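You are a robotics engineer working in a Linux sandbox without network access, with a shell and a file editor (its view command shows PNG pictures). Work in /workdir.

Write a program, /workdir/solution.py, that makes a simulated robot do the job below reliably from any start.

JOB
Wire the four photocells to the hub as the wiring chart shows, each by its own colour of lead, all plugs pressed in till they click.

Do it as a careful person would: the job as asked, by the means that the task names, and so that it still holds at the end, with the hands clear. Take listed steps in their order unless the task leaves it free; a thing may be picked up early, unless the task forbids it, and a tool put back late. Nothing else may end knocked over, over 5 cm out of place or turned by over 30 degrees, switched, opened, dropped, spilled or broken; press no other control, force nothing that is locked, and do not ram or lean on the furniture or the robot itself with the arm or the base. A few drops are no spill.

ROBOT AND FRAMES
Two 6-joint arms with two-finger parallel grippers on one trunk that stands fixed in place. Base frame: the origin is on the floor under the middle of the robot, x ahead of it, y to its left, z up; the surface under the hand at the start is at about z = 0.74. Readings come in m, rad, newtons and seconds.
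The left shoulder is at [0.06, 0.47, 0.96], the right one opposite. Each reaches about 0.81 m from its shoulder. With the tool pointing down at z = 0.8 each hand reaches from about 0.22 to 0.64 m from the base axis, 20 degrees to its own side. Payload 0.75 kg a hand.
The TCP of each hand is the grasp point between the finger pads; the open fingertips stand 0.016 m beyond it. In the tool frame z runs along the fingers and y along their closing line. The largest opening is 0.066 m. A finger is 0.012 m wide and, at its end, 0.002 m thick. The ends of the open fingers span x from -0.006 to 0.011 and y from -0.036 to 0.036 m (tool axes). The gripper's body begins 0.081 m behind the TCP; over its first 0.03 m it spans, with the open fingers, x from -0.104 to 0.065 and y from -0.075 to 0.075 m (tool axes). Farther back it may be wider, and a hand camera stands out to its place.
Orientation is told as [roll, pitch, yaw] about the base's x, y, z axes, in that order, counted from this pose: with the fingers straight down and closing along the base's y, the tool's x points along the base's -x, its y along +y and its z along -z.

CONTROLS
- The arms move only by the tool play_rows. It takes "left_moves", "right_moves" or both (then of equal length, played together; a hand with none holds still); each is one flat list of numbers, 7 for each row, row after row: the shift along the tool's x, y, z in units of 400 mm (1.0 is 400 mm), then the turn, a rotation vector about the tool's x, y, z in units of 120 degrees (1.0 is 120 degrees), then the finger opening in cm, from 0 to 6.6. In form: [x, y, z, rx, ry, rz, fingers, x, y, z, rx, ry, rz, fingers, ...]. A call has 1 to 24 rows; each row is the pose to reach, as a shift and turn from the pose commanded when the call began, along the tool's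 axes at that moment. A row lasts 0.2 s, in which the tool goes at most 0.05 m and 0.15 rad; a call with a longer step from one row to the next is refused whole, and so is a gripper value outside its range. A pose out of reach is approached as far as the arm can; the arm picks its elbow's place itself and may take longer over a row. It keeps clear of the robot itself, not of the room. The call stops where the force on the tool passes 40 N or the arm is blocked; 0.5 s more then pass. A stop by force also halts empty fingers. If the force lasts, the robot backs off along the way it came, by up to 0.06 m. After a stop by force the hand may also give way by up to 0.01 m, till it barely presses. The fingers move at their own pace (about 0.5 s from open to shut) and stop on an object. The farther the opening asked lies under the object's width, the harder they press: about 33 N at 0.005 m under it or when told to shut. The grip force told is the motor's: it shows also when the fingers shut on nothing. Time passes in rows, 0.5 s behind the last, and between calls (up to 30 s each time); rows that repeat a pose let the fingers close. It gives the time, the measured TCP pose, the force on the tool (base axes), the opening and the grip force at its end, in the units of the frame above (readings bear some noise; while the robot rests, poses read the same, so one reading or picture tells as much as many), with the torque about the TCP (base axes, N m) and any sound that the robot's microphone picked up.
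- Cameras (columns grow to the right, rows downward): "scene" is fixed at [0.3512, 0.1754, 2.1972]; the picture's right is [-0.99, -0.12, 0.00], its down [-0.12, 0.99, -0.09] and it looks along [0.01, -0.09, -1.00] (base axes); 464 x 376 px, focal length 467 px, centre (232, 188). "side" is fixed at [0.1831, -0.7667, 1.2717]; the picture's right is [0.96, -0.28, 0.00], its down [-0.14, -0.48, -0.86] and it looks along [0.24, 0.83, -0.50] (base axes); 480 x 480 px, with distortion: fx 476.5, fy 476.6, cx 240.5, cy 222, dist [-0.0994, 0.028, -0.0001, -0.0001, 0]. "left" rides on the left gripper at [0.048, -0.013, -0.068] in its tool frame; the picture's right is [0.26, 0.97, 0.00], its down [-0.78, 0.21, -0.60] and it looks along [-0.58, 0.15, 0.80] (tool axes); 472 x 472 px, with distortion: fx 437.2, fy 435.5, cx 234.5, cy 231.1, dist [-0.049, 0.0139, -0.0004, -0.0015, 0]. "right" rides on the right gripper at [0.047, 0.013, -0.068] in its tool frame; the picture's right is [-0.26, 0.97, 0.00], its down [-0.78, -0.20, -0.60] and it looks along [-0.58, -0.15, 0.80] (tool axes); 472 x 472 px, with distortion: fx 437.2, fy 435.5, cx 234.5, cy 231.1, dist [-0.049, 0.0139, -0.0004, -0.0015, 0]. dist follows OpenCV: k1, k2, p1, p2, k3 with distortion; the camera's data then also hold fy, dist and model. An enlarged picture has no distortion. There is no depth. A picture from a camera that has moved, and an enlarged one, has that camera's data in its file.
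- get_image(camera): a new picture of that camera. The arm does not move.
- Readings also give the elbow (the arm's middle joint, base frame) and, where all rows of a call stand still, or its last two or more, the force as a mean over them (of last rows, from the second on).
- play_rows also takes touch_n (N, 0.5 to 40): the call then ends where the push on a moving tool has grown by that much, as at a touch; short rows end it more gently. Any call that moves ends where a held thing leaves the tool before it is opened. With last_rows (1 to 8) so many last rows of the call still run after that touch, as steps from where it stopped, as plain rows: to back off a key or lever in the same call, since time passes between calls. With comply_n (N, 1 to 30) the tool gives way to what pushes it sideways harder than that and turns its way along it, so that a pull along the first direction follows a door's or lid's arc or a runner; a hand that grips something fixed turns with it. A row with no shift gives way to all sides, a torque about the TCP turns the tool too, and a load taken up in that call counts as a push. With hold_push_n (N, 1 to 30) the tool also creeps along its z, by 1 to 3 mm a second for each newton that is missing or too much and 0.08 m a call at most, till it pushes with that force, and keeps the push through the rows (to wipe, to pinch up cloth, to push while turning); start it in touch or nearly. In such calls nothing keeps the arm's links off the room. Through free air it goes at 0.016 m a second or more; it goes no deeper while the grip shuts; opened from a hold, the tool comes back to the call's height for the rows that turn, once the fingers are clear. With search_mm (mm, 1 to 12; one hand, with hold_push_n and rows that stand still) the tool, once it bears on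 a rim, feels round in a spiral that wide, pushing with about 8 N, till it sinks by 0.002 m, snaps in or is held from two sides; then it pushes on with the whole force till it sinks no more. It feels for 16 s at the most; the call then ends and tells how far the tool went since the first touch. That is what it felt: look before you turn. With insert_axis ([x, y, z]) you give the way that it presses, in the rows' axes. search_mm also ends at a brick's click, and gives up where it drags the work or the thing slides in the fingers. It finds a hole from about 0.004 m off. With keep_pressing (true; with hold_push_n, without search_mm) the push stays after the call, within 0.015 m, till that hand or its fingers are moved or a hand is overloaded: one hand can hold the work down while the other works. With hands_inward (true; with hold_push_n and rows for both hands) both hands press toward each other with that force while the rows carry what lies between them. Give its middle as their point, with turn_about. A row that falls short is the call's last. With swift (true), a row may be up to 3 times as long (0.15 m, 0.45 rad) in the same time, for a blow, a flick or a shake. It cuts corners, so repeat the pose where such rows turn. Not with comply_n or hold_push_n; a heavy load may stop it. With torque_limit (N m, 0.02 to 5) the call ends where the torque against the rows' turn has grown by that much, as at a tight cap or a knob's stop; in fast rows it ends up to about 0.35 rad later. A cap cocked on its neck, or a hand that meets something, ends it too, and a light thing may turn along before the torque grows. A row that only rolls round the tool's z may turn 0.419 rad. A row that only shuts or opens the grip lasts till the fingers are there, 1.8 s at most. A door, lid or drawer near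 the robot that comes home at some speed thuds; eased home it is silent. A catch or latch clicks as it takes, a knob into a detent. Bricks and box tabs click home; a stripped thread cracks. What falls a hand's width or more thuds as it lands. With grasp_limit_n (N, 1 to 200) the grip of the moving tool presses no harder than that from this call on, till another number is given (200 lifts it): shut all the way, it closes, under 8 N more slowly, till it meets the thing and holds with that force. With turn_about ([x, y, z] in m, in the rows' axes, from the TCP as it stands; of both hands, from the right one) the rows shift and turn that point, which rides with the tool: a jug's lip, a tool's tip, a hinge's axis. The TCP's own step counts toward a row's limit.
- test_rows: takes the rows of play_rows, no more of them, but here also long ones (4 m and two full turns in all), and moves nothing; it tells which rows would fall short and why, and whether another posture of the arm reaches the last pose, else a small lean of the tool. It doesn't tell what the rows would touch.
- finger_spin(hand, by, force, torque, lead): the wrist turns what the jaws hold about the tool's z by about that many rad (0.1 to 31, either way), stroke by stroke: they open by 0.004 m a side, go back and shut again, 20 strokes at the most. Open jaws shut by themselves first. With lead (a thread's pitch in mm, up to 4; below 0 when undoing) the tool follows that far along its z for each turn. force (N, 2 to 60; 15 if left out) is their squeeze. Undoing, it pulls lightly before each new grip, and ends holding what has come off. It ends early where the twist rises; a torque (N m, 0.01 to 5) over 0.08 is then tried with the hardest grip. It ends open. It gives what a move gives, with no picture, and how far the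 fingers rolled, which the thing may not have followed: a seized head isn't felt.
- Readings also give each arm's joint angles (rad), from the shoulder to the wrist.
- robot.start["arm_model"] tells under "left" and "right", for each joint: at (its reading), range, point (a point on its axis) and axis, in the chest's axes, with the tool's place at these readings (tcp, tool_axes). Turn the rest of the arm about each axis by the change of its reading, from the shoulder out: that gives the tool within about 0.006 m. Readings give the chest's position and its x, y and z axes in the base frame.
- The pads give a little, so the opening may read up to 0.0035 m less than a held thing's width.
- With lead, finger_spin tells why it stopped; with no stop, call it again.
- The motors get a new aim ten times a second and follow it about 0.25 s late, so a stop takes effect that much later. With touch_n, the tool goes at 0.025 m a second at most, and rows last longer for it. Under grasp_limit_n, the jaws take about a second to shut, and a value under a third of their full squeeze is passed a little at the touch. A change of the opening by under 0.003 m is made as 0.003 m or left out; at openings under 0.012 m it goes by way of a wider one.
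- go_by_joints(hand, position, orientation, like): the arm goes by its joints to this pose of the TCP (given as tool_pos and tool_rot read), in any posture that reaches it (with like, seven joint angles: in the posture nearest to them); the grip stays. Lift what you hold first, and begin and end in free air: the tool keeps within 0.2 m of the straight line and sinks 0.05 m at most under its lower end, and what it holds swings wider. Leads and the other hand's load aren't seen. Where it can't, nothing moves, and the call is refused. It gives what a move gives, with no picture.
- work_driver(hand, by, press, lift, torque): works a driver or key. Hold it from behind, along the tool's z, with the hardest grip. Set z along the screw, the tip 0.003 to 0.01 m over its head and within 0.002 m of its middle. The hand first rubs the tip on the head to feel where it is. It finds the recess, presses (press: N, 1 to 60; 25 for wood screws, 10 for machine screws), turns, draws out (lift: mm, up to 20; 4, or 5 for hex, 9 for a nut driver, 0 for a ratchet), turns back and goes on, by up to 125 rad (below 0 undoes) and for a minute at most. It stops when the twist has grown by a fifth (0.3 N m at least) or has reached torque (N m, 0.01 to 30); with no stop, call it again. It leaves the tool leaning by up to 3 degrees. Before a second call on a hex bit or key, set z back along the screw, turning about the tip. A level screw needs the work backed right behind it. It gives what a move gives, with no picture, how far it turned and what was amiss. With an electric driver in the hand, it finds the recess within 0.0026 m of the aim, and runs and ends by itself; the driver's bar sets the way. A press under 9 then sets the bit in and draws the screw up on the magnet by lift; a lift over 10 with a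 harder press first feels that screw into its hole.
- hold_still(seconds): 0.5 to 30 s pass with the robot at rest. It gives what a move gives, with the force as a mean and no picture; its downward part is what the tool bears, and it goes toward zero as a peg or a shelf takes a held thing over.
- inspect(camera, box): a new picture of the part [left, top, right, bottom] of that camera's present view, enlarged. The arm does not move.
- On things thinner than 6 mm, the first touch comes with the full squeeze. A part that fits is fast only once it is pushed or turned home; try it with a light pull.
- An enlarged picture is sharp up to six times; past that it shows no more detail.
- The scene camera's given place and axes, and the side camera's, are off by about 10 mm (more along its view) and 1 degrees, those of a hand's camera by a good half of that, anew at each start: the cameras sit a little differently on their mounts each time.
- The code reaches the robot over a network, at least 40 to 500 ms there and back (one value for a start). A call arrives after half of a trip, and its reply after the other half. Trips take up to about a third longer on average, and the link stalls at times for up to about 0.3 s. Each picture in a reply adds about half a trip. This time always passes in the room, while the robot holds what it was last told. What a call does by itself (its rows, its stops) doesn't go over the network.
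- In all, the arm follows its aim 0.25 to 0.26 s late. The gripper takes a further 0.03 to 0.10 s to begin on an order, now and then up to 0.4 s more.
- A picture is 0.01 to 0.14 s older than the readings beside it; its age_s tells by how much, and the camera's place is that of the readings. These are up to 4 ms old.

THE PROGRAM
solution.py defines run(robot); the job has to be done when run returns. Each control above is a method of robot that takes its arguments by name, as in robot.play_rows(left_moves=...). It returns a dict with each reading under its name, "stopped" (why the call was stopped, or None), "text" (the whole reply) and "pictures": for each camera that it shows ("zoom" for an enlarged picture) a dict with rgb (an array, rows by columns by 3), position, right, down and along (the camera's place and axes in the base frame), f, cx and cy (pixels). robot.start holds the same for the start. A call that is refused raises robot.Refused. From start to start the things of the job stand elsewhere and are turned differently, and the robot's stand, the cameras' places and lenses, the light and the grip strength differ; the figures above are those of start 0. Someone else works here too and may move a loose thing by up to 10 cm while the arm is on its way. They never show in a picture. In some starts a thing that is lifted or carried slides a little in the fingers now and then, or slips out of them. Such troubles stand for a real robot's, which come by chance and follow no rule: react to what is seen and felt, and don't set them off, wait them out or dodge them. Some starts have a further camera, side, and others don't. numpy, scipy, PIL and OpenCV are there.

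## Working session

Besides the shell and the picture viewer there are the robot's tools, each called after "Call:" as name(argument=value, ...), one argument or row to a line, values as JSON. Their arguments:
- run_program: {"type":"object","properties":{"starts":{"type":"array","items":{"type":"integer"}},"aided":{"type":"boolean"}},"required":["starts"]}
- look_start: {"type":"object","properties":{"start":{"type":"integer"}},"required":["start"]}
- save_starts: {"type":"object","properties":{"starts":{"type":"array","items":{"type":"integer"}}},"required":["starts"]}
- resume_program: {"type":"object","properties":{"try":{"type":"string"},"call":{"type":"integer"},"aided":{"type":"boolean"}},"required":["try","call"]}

Start 0 reads:
time_s: 0.0
left_tool_pos: [0.4138, 0.2992, 1.0287]
left_tool_rot: [0.009, 0.019, -0.002]
left_ft_force: [-0.1, 0.4, -0.8]
left_wrist_torque: [0.01, -0.04, 0.03]
left_width: 0.0659
left_grip_force: 0.0
left_joint angles: [0.45, 0.131, 0.0, 1.511, 0.0, 1.522, 0.447]
left_elbow: [0.1481, 0.4269, 1.25]
right_tool_pos: [0.3477, -0.05, 0.9815]
right_tool_rot: [-0.019, 0.014, 0.007]
right_ft_force: [-0.2, -0.8, -0.8]
right_wrist_torque: [0.05, 0.0, 0.02]
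right_width: 0.0659
right_grip_force: 0.1
right_joint angles: [0.97, 0.579, 0.0, 0.983, 0.002, 1.604, 0.962]
right_elbow: [0.1809, -0.293, 1.1779]
chest position: [-0.0, 0.0001, 0.9598]
chest axes: [[1.0, 0.0, 0.0], [0.0, 1.0, 0.0], [0.0, 0.0, 1.0]]
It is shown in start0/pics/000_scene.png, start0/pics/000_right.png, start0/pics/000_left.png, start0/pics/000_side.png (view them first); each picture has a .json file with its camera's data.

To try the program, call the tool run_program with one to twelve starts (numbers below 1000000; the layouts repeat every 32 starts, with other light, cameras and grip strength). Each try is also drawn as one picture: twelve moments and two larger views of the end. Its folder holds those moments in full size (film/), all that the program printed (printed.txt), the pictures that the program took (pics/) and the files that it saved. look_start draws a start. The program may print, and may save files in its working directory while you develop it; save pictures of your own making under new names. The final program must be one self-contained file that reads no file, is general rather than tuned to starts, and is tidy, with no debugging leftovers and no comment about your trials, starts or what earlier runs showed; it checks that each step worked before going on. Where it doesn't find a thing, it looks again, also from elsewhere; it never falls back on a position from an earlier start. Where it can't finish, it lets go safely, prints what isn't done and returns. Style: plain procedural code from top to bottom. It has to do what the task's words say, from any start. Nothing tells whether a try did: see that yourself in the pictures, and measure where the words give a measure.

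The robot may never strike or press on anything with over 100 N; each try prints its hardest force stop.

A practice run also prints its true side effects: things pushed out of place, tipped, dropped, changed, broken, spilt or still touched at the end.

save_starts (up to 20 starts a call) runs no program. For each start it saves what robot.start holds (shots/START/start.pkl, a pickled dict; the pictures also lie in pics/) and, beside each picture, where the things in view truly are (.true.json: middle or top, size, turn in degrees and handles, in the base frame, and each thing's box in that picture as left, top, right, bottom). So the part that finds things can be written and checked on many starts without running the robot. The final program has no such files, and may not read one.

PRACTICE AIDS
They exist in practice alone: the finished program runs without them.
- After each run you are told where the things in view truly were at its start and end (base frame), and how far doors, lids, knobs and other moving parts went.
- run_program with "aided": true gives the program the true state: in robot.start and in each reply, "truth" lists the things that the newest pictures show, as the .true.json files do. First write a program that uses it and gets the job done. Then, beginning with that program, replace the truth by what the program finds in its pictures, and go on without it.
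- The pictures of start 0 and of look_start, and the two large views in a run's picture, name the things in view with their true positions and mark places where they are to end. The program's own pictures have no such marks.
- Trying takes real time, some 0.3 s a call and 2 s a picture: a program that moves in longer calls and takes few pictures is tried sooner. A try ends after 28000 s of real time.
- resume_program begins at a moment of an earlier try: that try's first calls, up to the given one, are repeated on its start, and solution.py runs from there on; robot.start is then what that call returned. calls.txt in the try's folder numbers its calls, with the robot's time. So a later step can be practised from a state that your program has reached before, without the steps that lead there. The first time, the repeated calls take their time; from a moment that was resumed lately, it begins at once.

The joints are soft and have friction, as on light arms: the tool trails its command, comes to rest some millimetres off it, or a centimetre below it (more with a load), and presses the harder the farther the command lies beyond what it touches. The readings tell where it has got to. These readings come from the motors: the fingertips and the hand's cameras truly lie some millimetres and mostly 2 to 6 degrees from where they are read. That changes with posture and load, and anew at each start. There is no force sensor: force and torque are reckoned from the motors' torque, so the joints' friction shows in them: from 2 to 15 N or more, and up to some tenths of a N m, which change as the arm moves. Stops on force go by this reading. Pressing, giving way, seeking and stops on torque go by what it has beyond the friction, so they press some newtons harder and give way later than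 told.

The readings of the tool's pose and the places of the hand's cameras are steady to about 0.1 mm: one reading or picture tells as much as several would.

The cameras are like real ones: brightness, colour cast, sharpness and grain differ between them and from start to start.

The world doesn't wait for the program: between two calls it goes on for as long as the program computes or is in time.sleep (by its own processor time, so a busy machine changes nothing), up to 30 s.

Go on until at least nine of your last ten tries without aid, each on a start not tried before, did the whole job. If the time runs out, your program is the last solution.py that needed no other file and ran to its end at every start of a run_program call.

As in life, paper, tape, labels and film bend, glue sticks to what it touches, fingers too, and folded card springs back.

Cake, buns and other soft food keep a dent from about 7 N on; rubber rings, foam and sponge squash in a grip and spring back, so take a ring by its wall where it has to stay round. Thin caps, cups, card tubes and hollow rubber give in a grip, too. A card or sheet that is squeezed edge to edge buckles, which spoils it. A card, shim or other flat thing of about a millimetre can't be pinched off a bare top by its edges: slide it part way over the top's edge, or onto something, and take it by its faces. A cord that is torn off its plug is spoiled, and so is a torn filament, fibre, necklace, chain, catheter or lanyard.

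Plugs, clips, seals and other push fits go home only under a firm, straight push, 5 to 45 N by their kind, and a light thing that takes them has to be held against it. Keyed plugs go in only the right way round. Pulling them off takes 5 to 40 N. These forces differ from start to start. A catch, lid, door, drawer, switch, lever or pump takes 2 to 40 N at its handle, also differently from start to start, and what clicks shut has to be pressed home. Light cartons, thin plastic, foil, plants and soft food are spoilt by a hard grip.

```bash
cd /workdir; ls -laR . | head -50; cat start0/pics/*.json; nproc; free -g; python3 -c "import cv2, scipy, numpy; print(cv2.__version__, scipy.__version__, numpy.__version__)"; pip list 2>/dev/null
```

```text
.:
total 16
drwxr-xr-x  4 agent agent 4096 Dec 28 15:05 .
drwxr-xr-x 22 root  root  4096 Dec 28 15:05 ..
drwxr-xr-x  2 agent agent 4096 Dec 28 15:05 pics
drwxr-xr-x  3 agent agent 4096 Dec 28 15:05 start0

./pics:
total 8
drwxr-xr-x 2 agent agent 4096 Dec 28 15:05 .
drwxr-xr-x 4 agent agent 4096 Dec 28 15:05 ..

./start0:
total 12
drwxr-xr-x 3 agent agent 4096 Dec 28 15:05 .
drwxr-xr-x 4 agent agent 4096 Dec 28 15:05 ..
drwxr-xr-x 2 agent agent 4096 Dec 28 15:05 pics

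./start0/pics:
total 1212
drwxr-xr-x 2 agent agent   4096 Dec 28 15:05 .
drwxr-xr-x 3 agent agent   4096 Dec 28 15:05 ..
-rw-r--r-- 1 agent agent    275 Jan  1  1970 000_left.json
-rw-r--r-- 1 agent agent 246320 Jan  1  1970 000_left.png
-rw-r--r-- 1 agent agent    279 Jan  1  1970 000_right.json
-rw-r--r-- 1 agent agent 303782 Jan  1  1970 000_right.png
-rw-r--r-- 1 agent agent    199 Jan  1  1970 000_scene.json
-rw-r--r-- 1 agent agent 292659 Jan  1  1970 000_scene.png
-rw-r--r-- 1 agent agent    278 Jan  1  1970 000_side.json
-rw-r--r-- 1 agent agent 362270 Jan  1  1970 000_side.png
{"position": [0.3673, 0.2859, 1.0972], "right": [-0.2531, 0.9673, 0.0142], "down": [0.7877, 0.1975, 0.5836], "along": [0.5616, 0.159, -0.812], "f": 437.2, "cx": 234.5, "cy": 231.1, "fy": 435.5, "dist": [-0.049, 0.0139, -0.0004, -0.0015, 0], "model": "radial", "age_s": 0.035}{"position": [0.3004, -0.0369, 1.0497], "right": [0.2496, 0.9681, -0.0232], "down": [0.7859, -0.1885, 0.589], "along": [0.5659, -0.1653, -0.8078], "f": 437.2, "cx": 234.5, "cy": 231.1, "fy": 435.5, "dist": [-0.049, 0.0139, -0.0004, -0.0015, 0], "model": "radial", "age_s": 0.026}{"position": [0.3512, 0.1754, 2.1972], "right": [-0.9923, -0.1236, 0.0], "down": [-0.1231, 0.9881, -0.0918], "along": [0.0114, -0.0911, -0.9958], "f": 466.6, "cx": 232.0, "cy": 188.0, "age_s": 0.046}{"position": [0.1831, -0.7667, 1.2717], "right": [0.9596, -0.2815, 0.0], "down": [-0.1419, -0.4838, -0.8636], "along": [0.2431, 0.8287, -0.5042], "f": 476.5, "cx": 240.5, "cy": 222.0, "fy": 476.6, "dist": [-0.0994, 0.028, -0.0001, -0.0001, 0], "model": "radial", "age_s": 0.063}2
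               total        used        free      shared  buff/cache   available
Mem:               3           0           3           0           0           3
Swap:              0           0           0
4.12.0 1.16.1 2.3.5
```

View /workdir/start0/pics/000_scene.png

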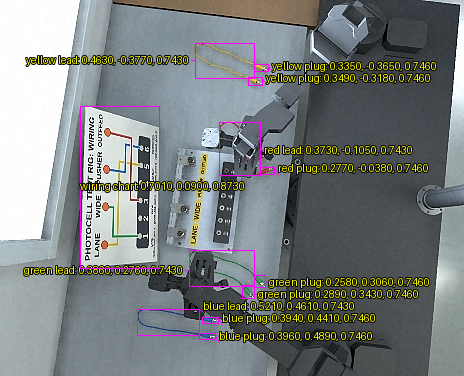

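View /workdir/start0/pics/000_right.png

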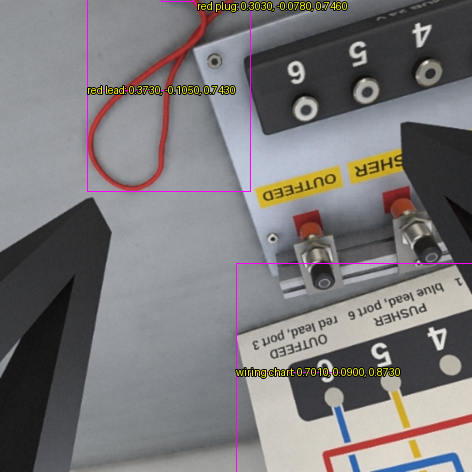

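View /workdir/start0/pics/000_left.png

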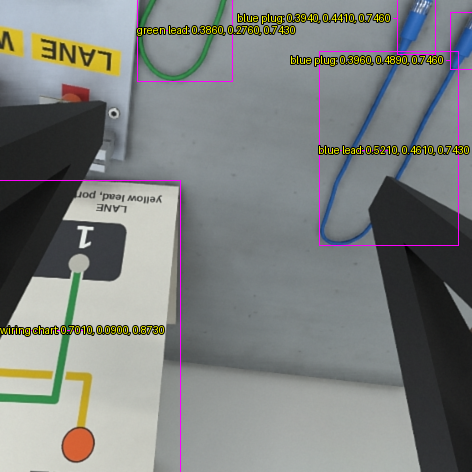

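View /workdir/start0/pics/000_side.png

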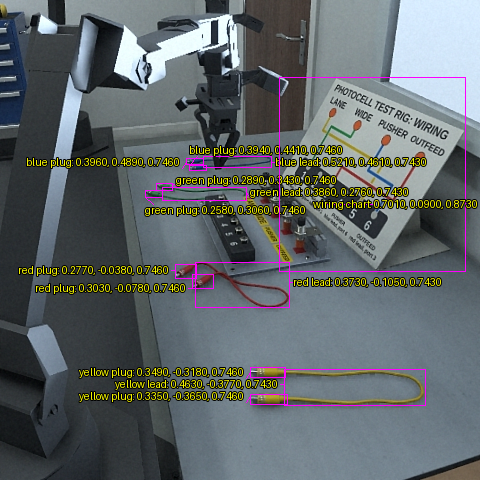

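Call:
save_starts(
  starts=[0,1,2,3,4,5,6,7,8,9,10,11,12,13,14,15,16,17,18,19],
)

```text
shots/0: start.pkl, pics/000_scene.true.json, pics/000_right.true.json, pics/000_left.true.json, pics/000_side.true.json
shots/1: start.pkl, pics/000_scene.true.json, pics/000_right.true.json, pics/000_left.true.json, pics/000_side.true.json
shots/2: start.pkl, pics/000_scene.true.json, pics/000_right.true.json, pics/000_left.true.json, pics/000_side.true.json
shots/3: start.pkl, pics/000_scene.true.json, pics/000_right.true.json, pics/000_left.true.json, pics/000_side.true.json
shots/4: start.pkl, pics/000_scene.true.json, pics/000_right.true.json, pics/000_left.true.json, pics/000_side.true.json
shots/5: start.pkl, pics/000_scene.true.json, pics/000_right.true.json, pics/000_left.true.json, pics/000_side.true.json
shots/6: start.pkl, pics/000_scene.true.json, pics/000_right.true.json, pics/000_left.true.json, pics/000_side.true.json
shots/7: start.pkl, pics/000_scene.true.json, pics/000_right.true.json, pics/000_left.true.json, pics/000_side.true.json
shots/8: start.pkl, pics/000_scene.true.json, pics/000_right.true.json, pics/000_left.true.json, pics/000_side.true.json
shots/9: start.pkl, pics/000_scene.true.json, pics/000_right.true.json, pics/000_left.true.json, pics/000_side.true.json
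shots/10: start.pkl, pics/000_scene.true.json, pics/000_right.true.json, pics/000_left.true.json, pics/000_side.true.json
shots/11: start.pkl, pics/000_scene.true.json, pics/000_right.true.json, pics/000_left.true.json, pics/000_side.true.json
shots/12: start.pkl, pics/000_scene.true.json, pics/000_right.true.json, pics/000_left.true.json, pics/000_side.true.json
shots/13: start.pkl, pics/000_scene.true.json, pics/000_right.true.json, pics/000_left.true.json, pics/000_side.true.json
shots/14: start.pkl, pics/000_scene.true.json, pics/000_right.true.json, pics/000_left.true.json, pics/000_side.true.json
shots/15: start.pkl, pics/000_scene.true.json, pics/000_right.true.json, pics/000_left.true.json, pics/000_side.true.json
shots/16: start.pkl, pics/000_scene.true.json, pics/000_right.true.json, pics/000_left.true.json, pics/000_side.true.json
shots/17: start.pkl, pics/000_scene.true.json, pics/000_right.true.json, pics/000_left.true.json, pics/000_side.true.json
shots/18: start.pkl, pics/000_scene.true.json, pics/000_right.true.json, pics/000_left.true.json, pics/000_side.true.json
shots/19: start.pkl, pics/000_scene.true.json, pics/000_right.true.json, pics/000_left.true.json, pics/000_side.true.json
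```

```bash
cd /workdir; ls shots/0 shots/0/pics; cat shots/0/pics/000_scene.true.json; echo; python3 -c "
import pickle
d=pickle.load(open('shots/0/start.pkl','rb'))
for k,v in d.items():
    if k=='pictures':
        for c,p in v.items():
            print(c,{a:(b if a!='rgb' else b.shape) for a,b in p.items()})
    else: print(k,repr(v))
"
```

```text
shots/0:
pics
start.pkl

shots/0/pics:
000_left.json
000_left.png
000_left.true.json
000_right.json
000_right.png
000_right.true.json
000_scene.json
000_scene.png
000_scene.true.json
000_side.json
000_side.png
000_side.true.json
{"time_s": 0.0, "things": [{"name": "yellow lead", "centre": [0.463, -0.377, 0.743], "corners": [[0.357, -0.371, 0.746], [0.543, -0.418, 0.742], [0.55, -0.386, 0.742], [0.371, -0.325, 0.746]], "top_z": 0.747, "box": [195, 43, 254, 78]}, {"name": "yellow plug", "centre": [0.349, -0.318, 0.746], "size": [0.013, 0.013, 0.05], "yaw": -106.0, "tilt": 90, "foot_top_z": [0.74, 0.753], "box": [248, 77, 262, 85]}, {"name": "yellow plug", "centre": [0.335, -0.365, 0.746], "size": [0.013, 0.013, 0.05], "yaw": -106.0, "tilt": 90, "foot_top_z": [0.74, 0.753], "box": [254, 64, 268, 71]}, {"name": "green lead", "centre": [0.386, 0.276, 0.743], "corners": [[0.276, 0.292, 0.746], [0.467, 0.241, 0.742], [0.478, 0.273, 0.742], [0.306, 0.328, 0.746]], "top_z": 0.747, "box": [189, 250, 254, 286]}, {"name": "green plug", "centre": [0.289, 0.343, 0.746], "size": [0.013, 0.013, 0.05], "yaw": -130.0, "tilt": 90, "foot_top_z": [0.74, 0.753], "box": [242, 285, 254, 298]}, {"name": "green plug", "centre": [0.258, 0.306, 0.746], "size": [0.013, 0.013, 0.05], "yaw": -130.0, "tilt": 90, "foot_top_z": [0.74, 0.753], "box": [254, 275, 265, 287]}, {"name": "blue lead", "centre": [0.521, 0.461, 0.743], "corners": [[0.417, 0.44,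 0.746], [0.609, 0.441, 0.742], [0.607, 0.474, 0.742], [0.418, 0.488, 0.746]], "top_z": 0.747, "box": [137, 309, 199, 335]}, {"name": "blue plug", "centre": [0.396, 0.489, 0.746], "size": [0.013, 0.013, 0.05], "yaw": -92.0, "tilt": 90, "foot_top_z": [0.74, 0.753], "box": [199, 333, 215, 339]}, {"name": "blue plug", "centre": [0.394, 0.441, 0.746], "size": [0.013, 0.013, 0.05], "yaw": -92.0, "tilt": 90, "foot_top_z": [0.74, 0.753], "box": [202, 317, 218, 323]}, {"name": "red lead", "centre": [0.373, -0.105, 0.743], "corners": [[0.296, -0.026, 0.746], [0.412, -0.176, 0.742], [0.44, -0.151, 0.742], [0.314, -0.019, 0.746]], "top_z": 0.747, "box": [219, 122, 260, 175]}, {"name": "red plug", "centre": [0.277, -0.038, 0.746], "size": [0.013, 0.013, 0.05], "yaw": -58.0, "tilt": 90, "foot_top_z": [0.74, 0.753], "box": [260, 167, 274, 174]}, {"name": "red plug", "centre": [0.303, -0.078, 0.746], "size": [0.013, 0.013, 0.05], "yaw": -58.0, "tilt": 90, "foot_top_z": [0.74, 0.753]}, {"name": "wiring chart", "centre": [0.701, 0.09, 0.873], "size": [0.42, 0.193, 0.265], "yaw": -83.0, "tilt": 0, "foot_top_z": [0.74, 1.005], "box": [80, 106, 159, 268]}]}
stopped None
text 'time_s: 0.0\nleft_tool_pos: [0.4138, 0.2992, 1.0287]\nleft_tool_rot: [0.009, 0.019, -0.002]\nleft_ft_force: [-0.1, 0.4, -0.8]\nleft_wrist_torque: [0.01, -0.04, 0.03]\nleft_width: 0.0659\nleft_grip_force: 0.0\nleft_joint angles: [0.45, 0.131, 0.0, 1.511, 0.0, 1.522, 0.447]\nleft_elbow: [0.1481, 0.4269, 1.25]\nright_tool_pos: [0.3477, -0.05, 0.9815]\nright_tool_rot: [-0.019, 0.014, 0.007]\nright_ft_force: [-0.2, -0.8, -0.8]\nright_wrist_torque: [0.05, 0.0, 0.02]\nright_width: 0.0659\nright_grip_force: 0.1\nright_joint angles: [0.97, 0.579, 0.0, 0.983, 0.002, 1.604, 0.962]\nright_elbow: [0.1809, -0.293, 1.1779]\nchest position: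 [-0.0, 0.0001, 0.9598]\nchest axes: [[1.0, 0.0, 0.0], [0.0, 1.0, 0.0], [0.0, 0.0, 1.0]]'
time_s 0.0
left_tool_pos [0.4138, 0.2992, 1.0287]
left_tool_rot [0.009, 0.019, -0.002]
left_ft_force [-0.1, 0.4, -0.8]
left_wrist_torque [0.01, -0.04, 0.03]
left_width 0.0659
left_grip_force 0.0
left_joint angles [0.45, 0.131, 0.0, 1.511, 0.0, 1.522, 0.447]
left_elbow [0.1481, 0.4269, 1.25]
right_tool_pos [0.3477, -0.05, 0.9815]
right_tool_rot [-0.019, 0.014, 0.007]
right_ft_force [-0.2, -0.8, -0.8]
right_wrist_torque [0.05, 0.0, 0.02]
right_width 0.0659
right_grip_force 0.1
right_joint angles [0.97, 0.579, 0.0, 0.983, 0.002, 1.604, 0.962]
right_elbow [0.1809, -0.293, 1.1779]
chest position [-0.0, 0.0001, 0.9598]
chest axes [[1.0, 0.0, 0.0], [0.0, 1.0, 0.0], [0.0, 0.0, 1.0]]
scene {'position': array([0.3512, 0.1754, 2.1972]), 'right': array([-0.9923, -0.1236,  0.    ]), 'down': array([-0.1231,  0.9881, -0.0918]), 'along': array([ 0.0114, -0.0911, -0.9958]), 'f': 466.6, 'cx': 232.0, 'cy': 188.0, 'age_s': 0.046, 'rgb': (376, 464, 3)}
right {'position': array([ 0.3004, -0.0369,  1.0497]), 'right': array([ 0.2496,  0.9681, -0.0232]), 'down': array([ 0.7859, -0.1885,  0.589 ]), 'along': array([ 0.5659, -0.1653, -0.8078]), 'f': 437.2, 'cx': 234.5, 'cy': 231.1, 'fy': 435.5, 'dist': array([-0.049 ,  0.0139, -0.0004, -0.0015,  0.    ]), 'model': 'radial', 'age_s': 0.026, 'rgb': (472, 472, 3)}
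left {'position': array([0.3673, 0.2859, 1.0972]), 'right': array([-0.2531,  0.9673,  0.0142]), 'down': array([0.7877, 0.1975, 0.5836]), 'along': array([ 0.5616,  0.159 , -0.812 ]), 'f': 437.2, 'cx': 234.5, 'cy': 231.1, 'fy': 435.5, 'dist': array([-0.049 ,  0.0139, -0.0004, -0.0015,  0.    ]), 'model': 'radial', 'age_s': 0.035, 'rgb': (472, 472, 3)}
side {'position': array([ 0.1831, -0.7667,  1.2717]), 'right': array([ 0.9596, -0.2815,  0.    ]), 'down': array([-0.1419, -0.4838, -0.8636]), 'along': array([ 0.2431,  0.8287, -0.5042]), 'f': 476.5, 'cx': 240.5, 'cy': 222.0, 'fy': 476.6, 'dist': array([-0.0994,  0.028 , -0.0001, -0.0001,  0.    ]), 'model': 'radial', 'age_s': 0.063, 'rgb': (480, 480, 3)}
arm_model {'left': {'at': [0.44977, 0.13003, 0.0, 1.51198, 0.00017, 1.52158, 0.44733], 'range': [[-3.05433, 3.05433], [-1.81514, 1.22173], [0.0, 0.0], [0.03491, 3.10669], [-3.05433, 3.05433], [-1.8326, 2.19911], [-3.05433, 3.05433]], 'point': [[0.06, 0.47, -0.048], [0.06, 0.47, 0.0], [0.06, 0.47, 0.0], [0.1482, 0.4274, 0.2897], [0.3279, 0.3407, 0.2755], [0.4177, 0.2973, 0.2684], [0.4156, 0.2983, 0.1637]], 'axis': [[0.0, 0.0, -1.0], [0.4348, 0.9006, 0.0], [0.0, 0.0, 0.0], [0.4348, 0.9006, 0.0], [-0.8983, 0.4336, 0.0712], [0.4347, 0.9006, -0.0001], [0.0199, -0.0095, 0.9998]], 'slides': [False, False, False, False, False, False, False], 'tcp': [0.4138, 0.2992, 0.0687], 'tool_axes': [[-0.9998, 0.0016, 0.0191], [0.0018, 1.0, 0.0095], [-0.0191, 0.0095, -0.9998]]}, 'right': {'at': [0.9697, 0.57927, 0.0, 0.98332, 0.0014, 1.60448, 0.96115], 'range': [[-3.05433, 3.05433], [-1.81514, 1.22173], [0.0, 0.0], [0.03491, 3.10669], [-3.05433, 3.05433], [-1.8326, 2.19911], [-3.05433, 3.05433]], 'point': [[0.06, -0.47, -0.0481], [0.06, -0.47, 0.0], [0.06, -0.47, 0.0], [0.181, -0.2935, 0.2185],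 [0.2942, -0.1285, 0.2201], [0.3507, -0.0461, 0.221], [0.3491, -0.0482, 0.1162]], 'axis': [[0.0, 0.0, 1.0], [-0.8247, 0.5655, 0.0], [0.0, 0.0, 0.0], [-0.8247, 0.5655, 0.0], [0.5655, 0.8247, 0.0083], [-0.8247, 0.5655, 0.0014], [-0.0155, -0.0201, -0.9997]], 'slides': [False, False, False, False, False, False, False], 'tcp': [0.3477, -0.0501, 0.0213], 'tool_axes': [[-0.9999, -0.0076, 0.0148], [-0.0079, 0.9998, -0.02], [-0.0147, -0.0201, -0.9997]]}}
```

Call:
save_starts(
  starts=[20,21,22,23,24,25,26,27,28,29,30,31,32,33,34,35,36,37,38,39],
)

```text
shots/20: start.pkl, pics/000_scene.true.json, pics/000_right.true.json, pics/000_left.true.json, pics/000_side.true.json
shots/21: start.pkl, pics/000_scene.true.json, pics/000_right.true.json, pics/000_left.true.json, pics/000_side.true.json
shots/22: start.pkl, pics/000_scene.true.json, pics/000_right.true.json, pics/000_left.true.json, pics/000_side.true.json
shots/23: start.pkl, pics/000_scene.true.json, pics/000_right.true.json, pics/000_left.true.json, pics/000_side.true.json
shots/24: start.pkl, pics/000_scene.true.json, pics/000_right.true.json, pics/000_left.true.json, pics/000_side.true.json
shots/25: start.pkl, pics/000_scene.true.json, pics/000_right.true.json, pics/000_left.true.json, pics/000_side.true.json
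shots/26: start.pkl, pics/000_scene.true.json, pics/000_right.true.json, pics/000_left.true.json, pics/000_side.true.json
shots/27: start.pkl, pics/000_scene.true.json, pics/000_right.true.json, pics/000_left.true.json, pics/000_side.true.json
shots/28: start.pkl, pics/000_scene.true.json, pics/000_right.true.json, pics/000_left.true.json, pics/000_side.true.json
shots/29: start.pkl, pics/000_scene.true.json, pics/000_right.true.json, pics/000_left.true.json, pics/000_side.true.json
shots/30: start.pkl, pics/000_scene.true.json, pics/000_right.true.json, pics/000_left.true.json, pics/000_side.true.json
shots/31: start.pkl, pics/000_scene.true.json, pics/000_right.true.json, pics/000_left.true.json, pics/000_side.true.json
shots/32: start.pkl, pics/000_scene.true.json, pics/000_right.true.json, pics/000_left.true.json, pics/000_side.true.json
shots/33: start.pkl, pics/000_scene.true.json, pics/000_right.true.json, pics/000_left.true.json, pics/000_side.true.json
shots/34: start.pkl, pics/000_scene.true.json, pics/000_right.true.json, pics/000_left.true.json, pics/000_side.true.json
shots/35: start.pkl, pics/000_scene.true.json, pics/000_right.true.json, pics/000_left.true.json, pics/000_side.true.json
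shots/36: start.pkl, pics/000_scene.true.json, pics/000_right.true.json, pics/000_left.true.json, pics/000_side.true.json
shots/37: start.pkl, pics/000_scene.true.json, pics/000_right.true.json, pics/000_left.true.json, pics/000_side.true.json
shots/38: start.pkl, pics/000_scene.true.json, pics/000_right.true.json, pics/000_left.true.json, pics/000_side.true.json
shots/39: start.pkl, pics/000_scene.true.json, pics/000_right.true.json, pics/000_left.true.json, pics/000_side.true.json
```

```bash
cd /workdir; mkdir -p tmp; cat > mont.py <<'E'
import pickle,sys,numpy as np,cv2
def mont(ims,cols,name):
    h=max(i.shape[0] for i in ims);w=max(i.shape[1] for i in ims)
    rows=(len(ims)+cols-1)//cols
    M=np.zeros((rows*h,cols*w,3),np.uint8)
    for k,i in enumerate(ims):
        if i.ndim==2: i=np.dstack([i]*3)
        M[k//cols*h:k//cols*h+i.shape[0],k%cols*w:k%cols*w+i.shape[1]]=i
    cv2.imwrite(name,M[:,:,::-1])
if __name__=='__main__':
    cam=sys.argv[1];a,b=int(sys.argv[2]),int(sys.argv[3])
    ims=[]
    for s in range(a,b):
        d=pickle.load(open(f'shots/{s}/start.pkl','rb'))
        if cam in d['pictures']:
            i=d['pictures'][cam]['rgb'].copy()
            cv2.putText(i,str(s),(5,20),0,0.7,(255,0,255),2)
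            ims.append(i)
    mont(ims,4,sys.argv[4])
E
python3 mont.py scene 0 16 tmp/a.png; python3 mont.py scene 16 32 tmp/b.png
```

```text
(no output)
```

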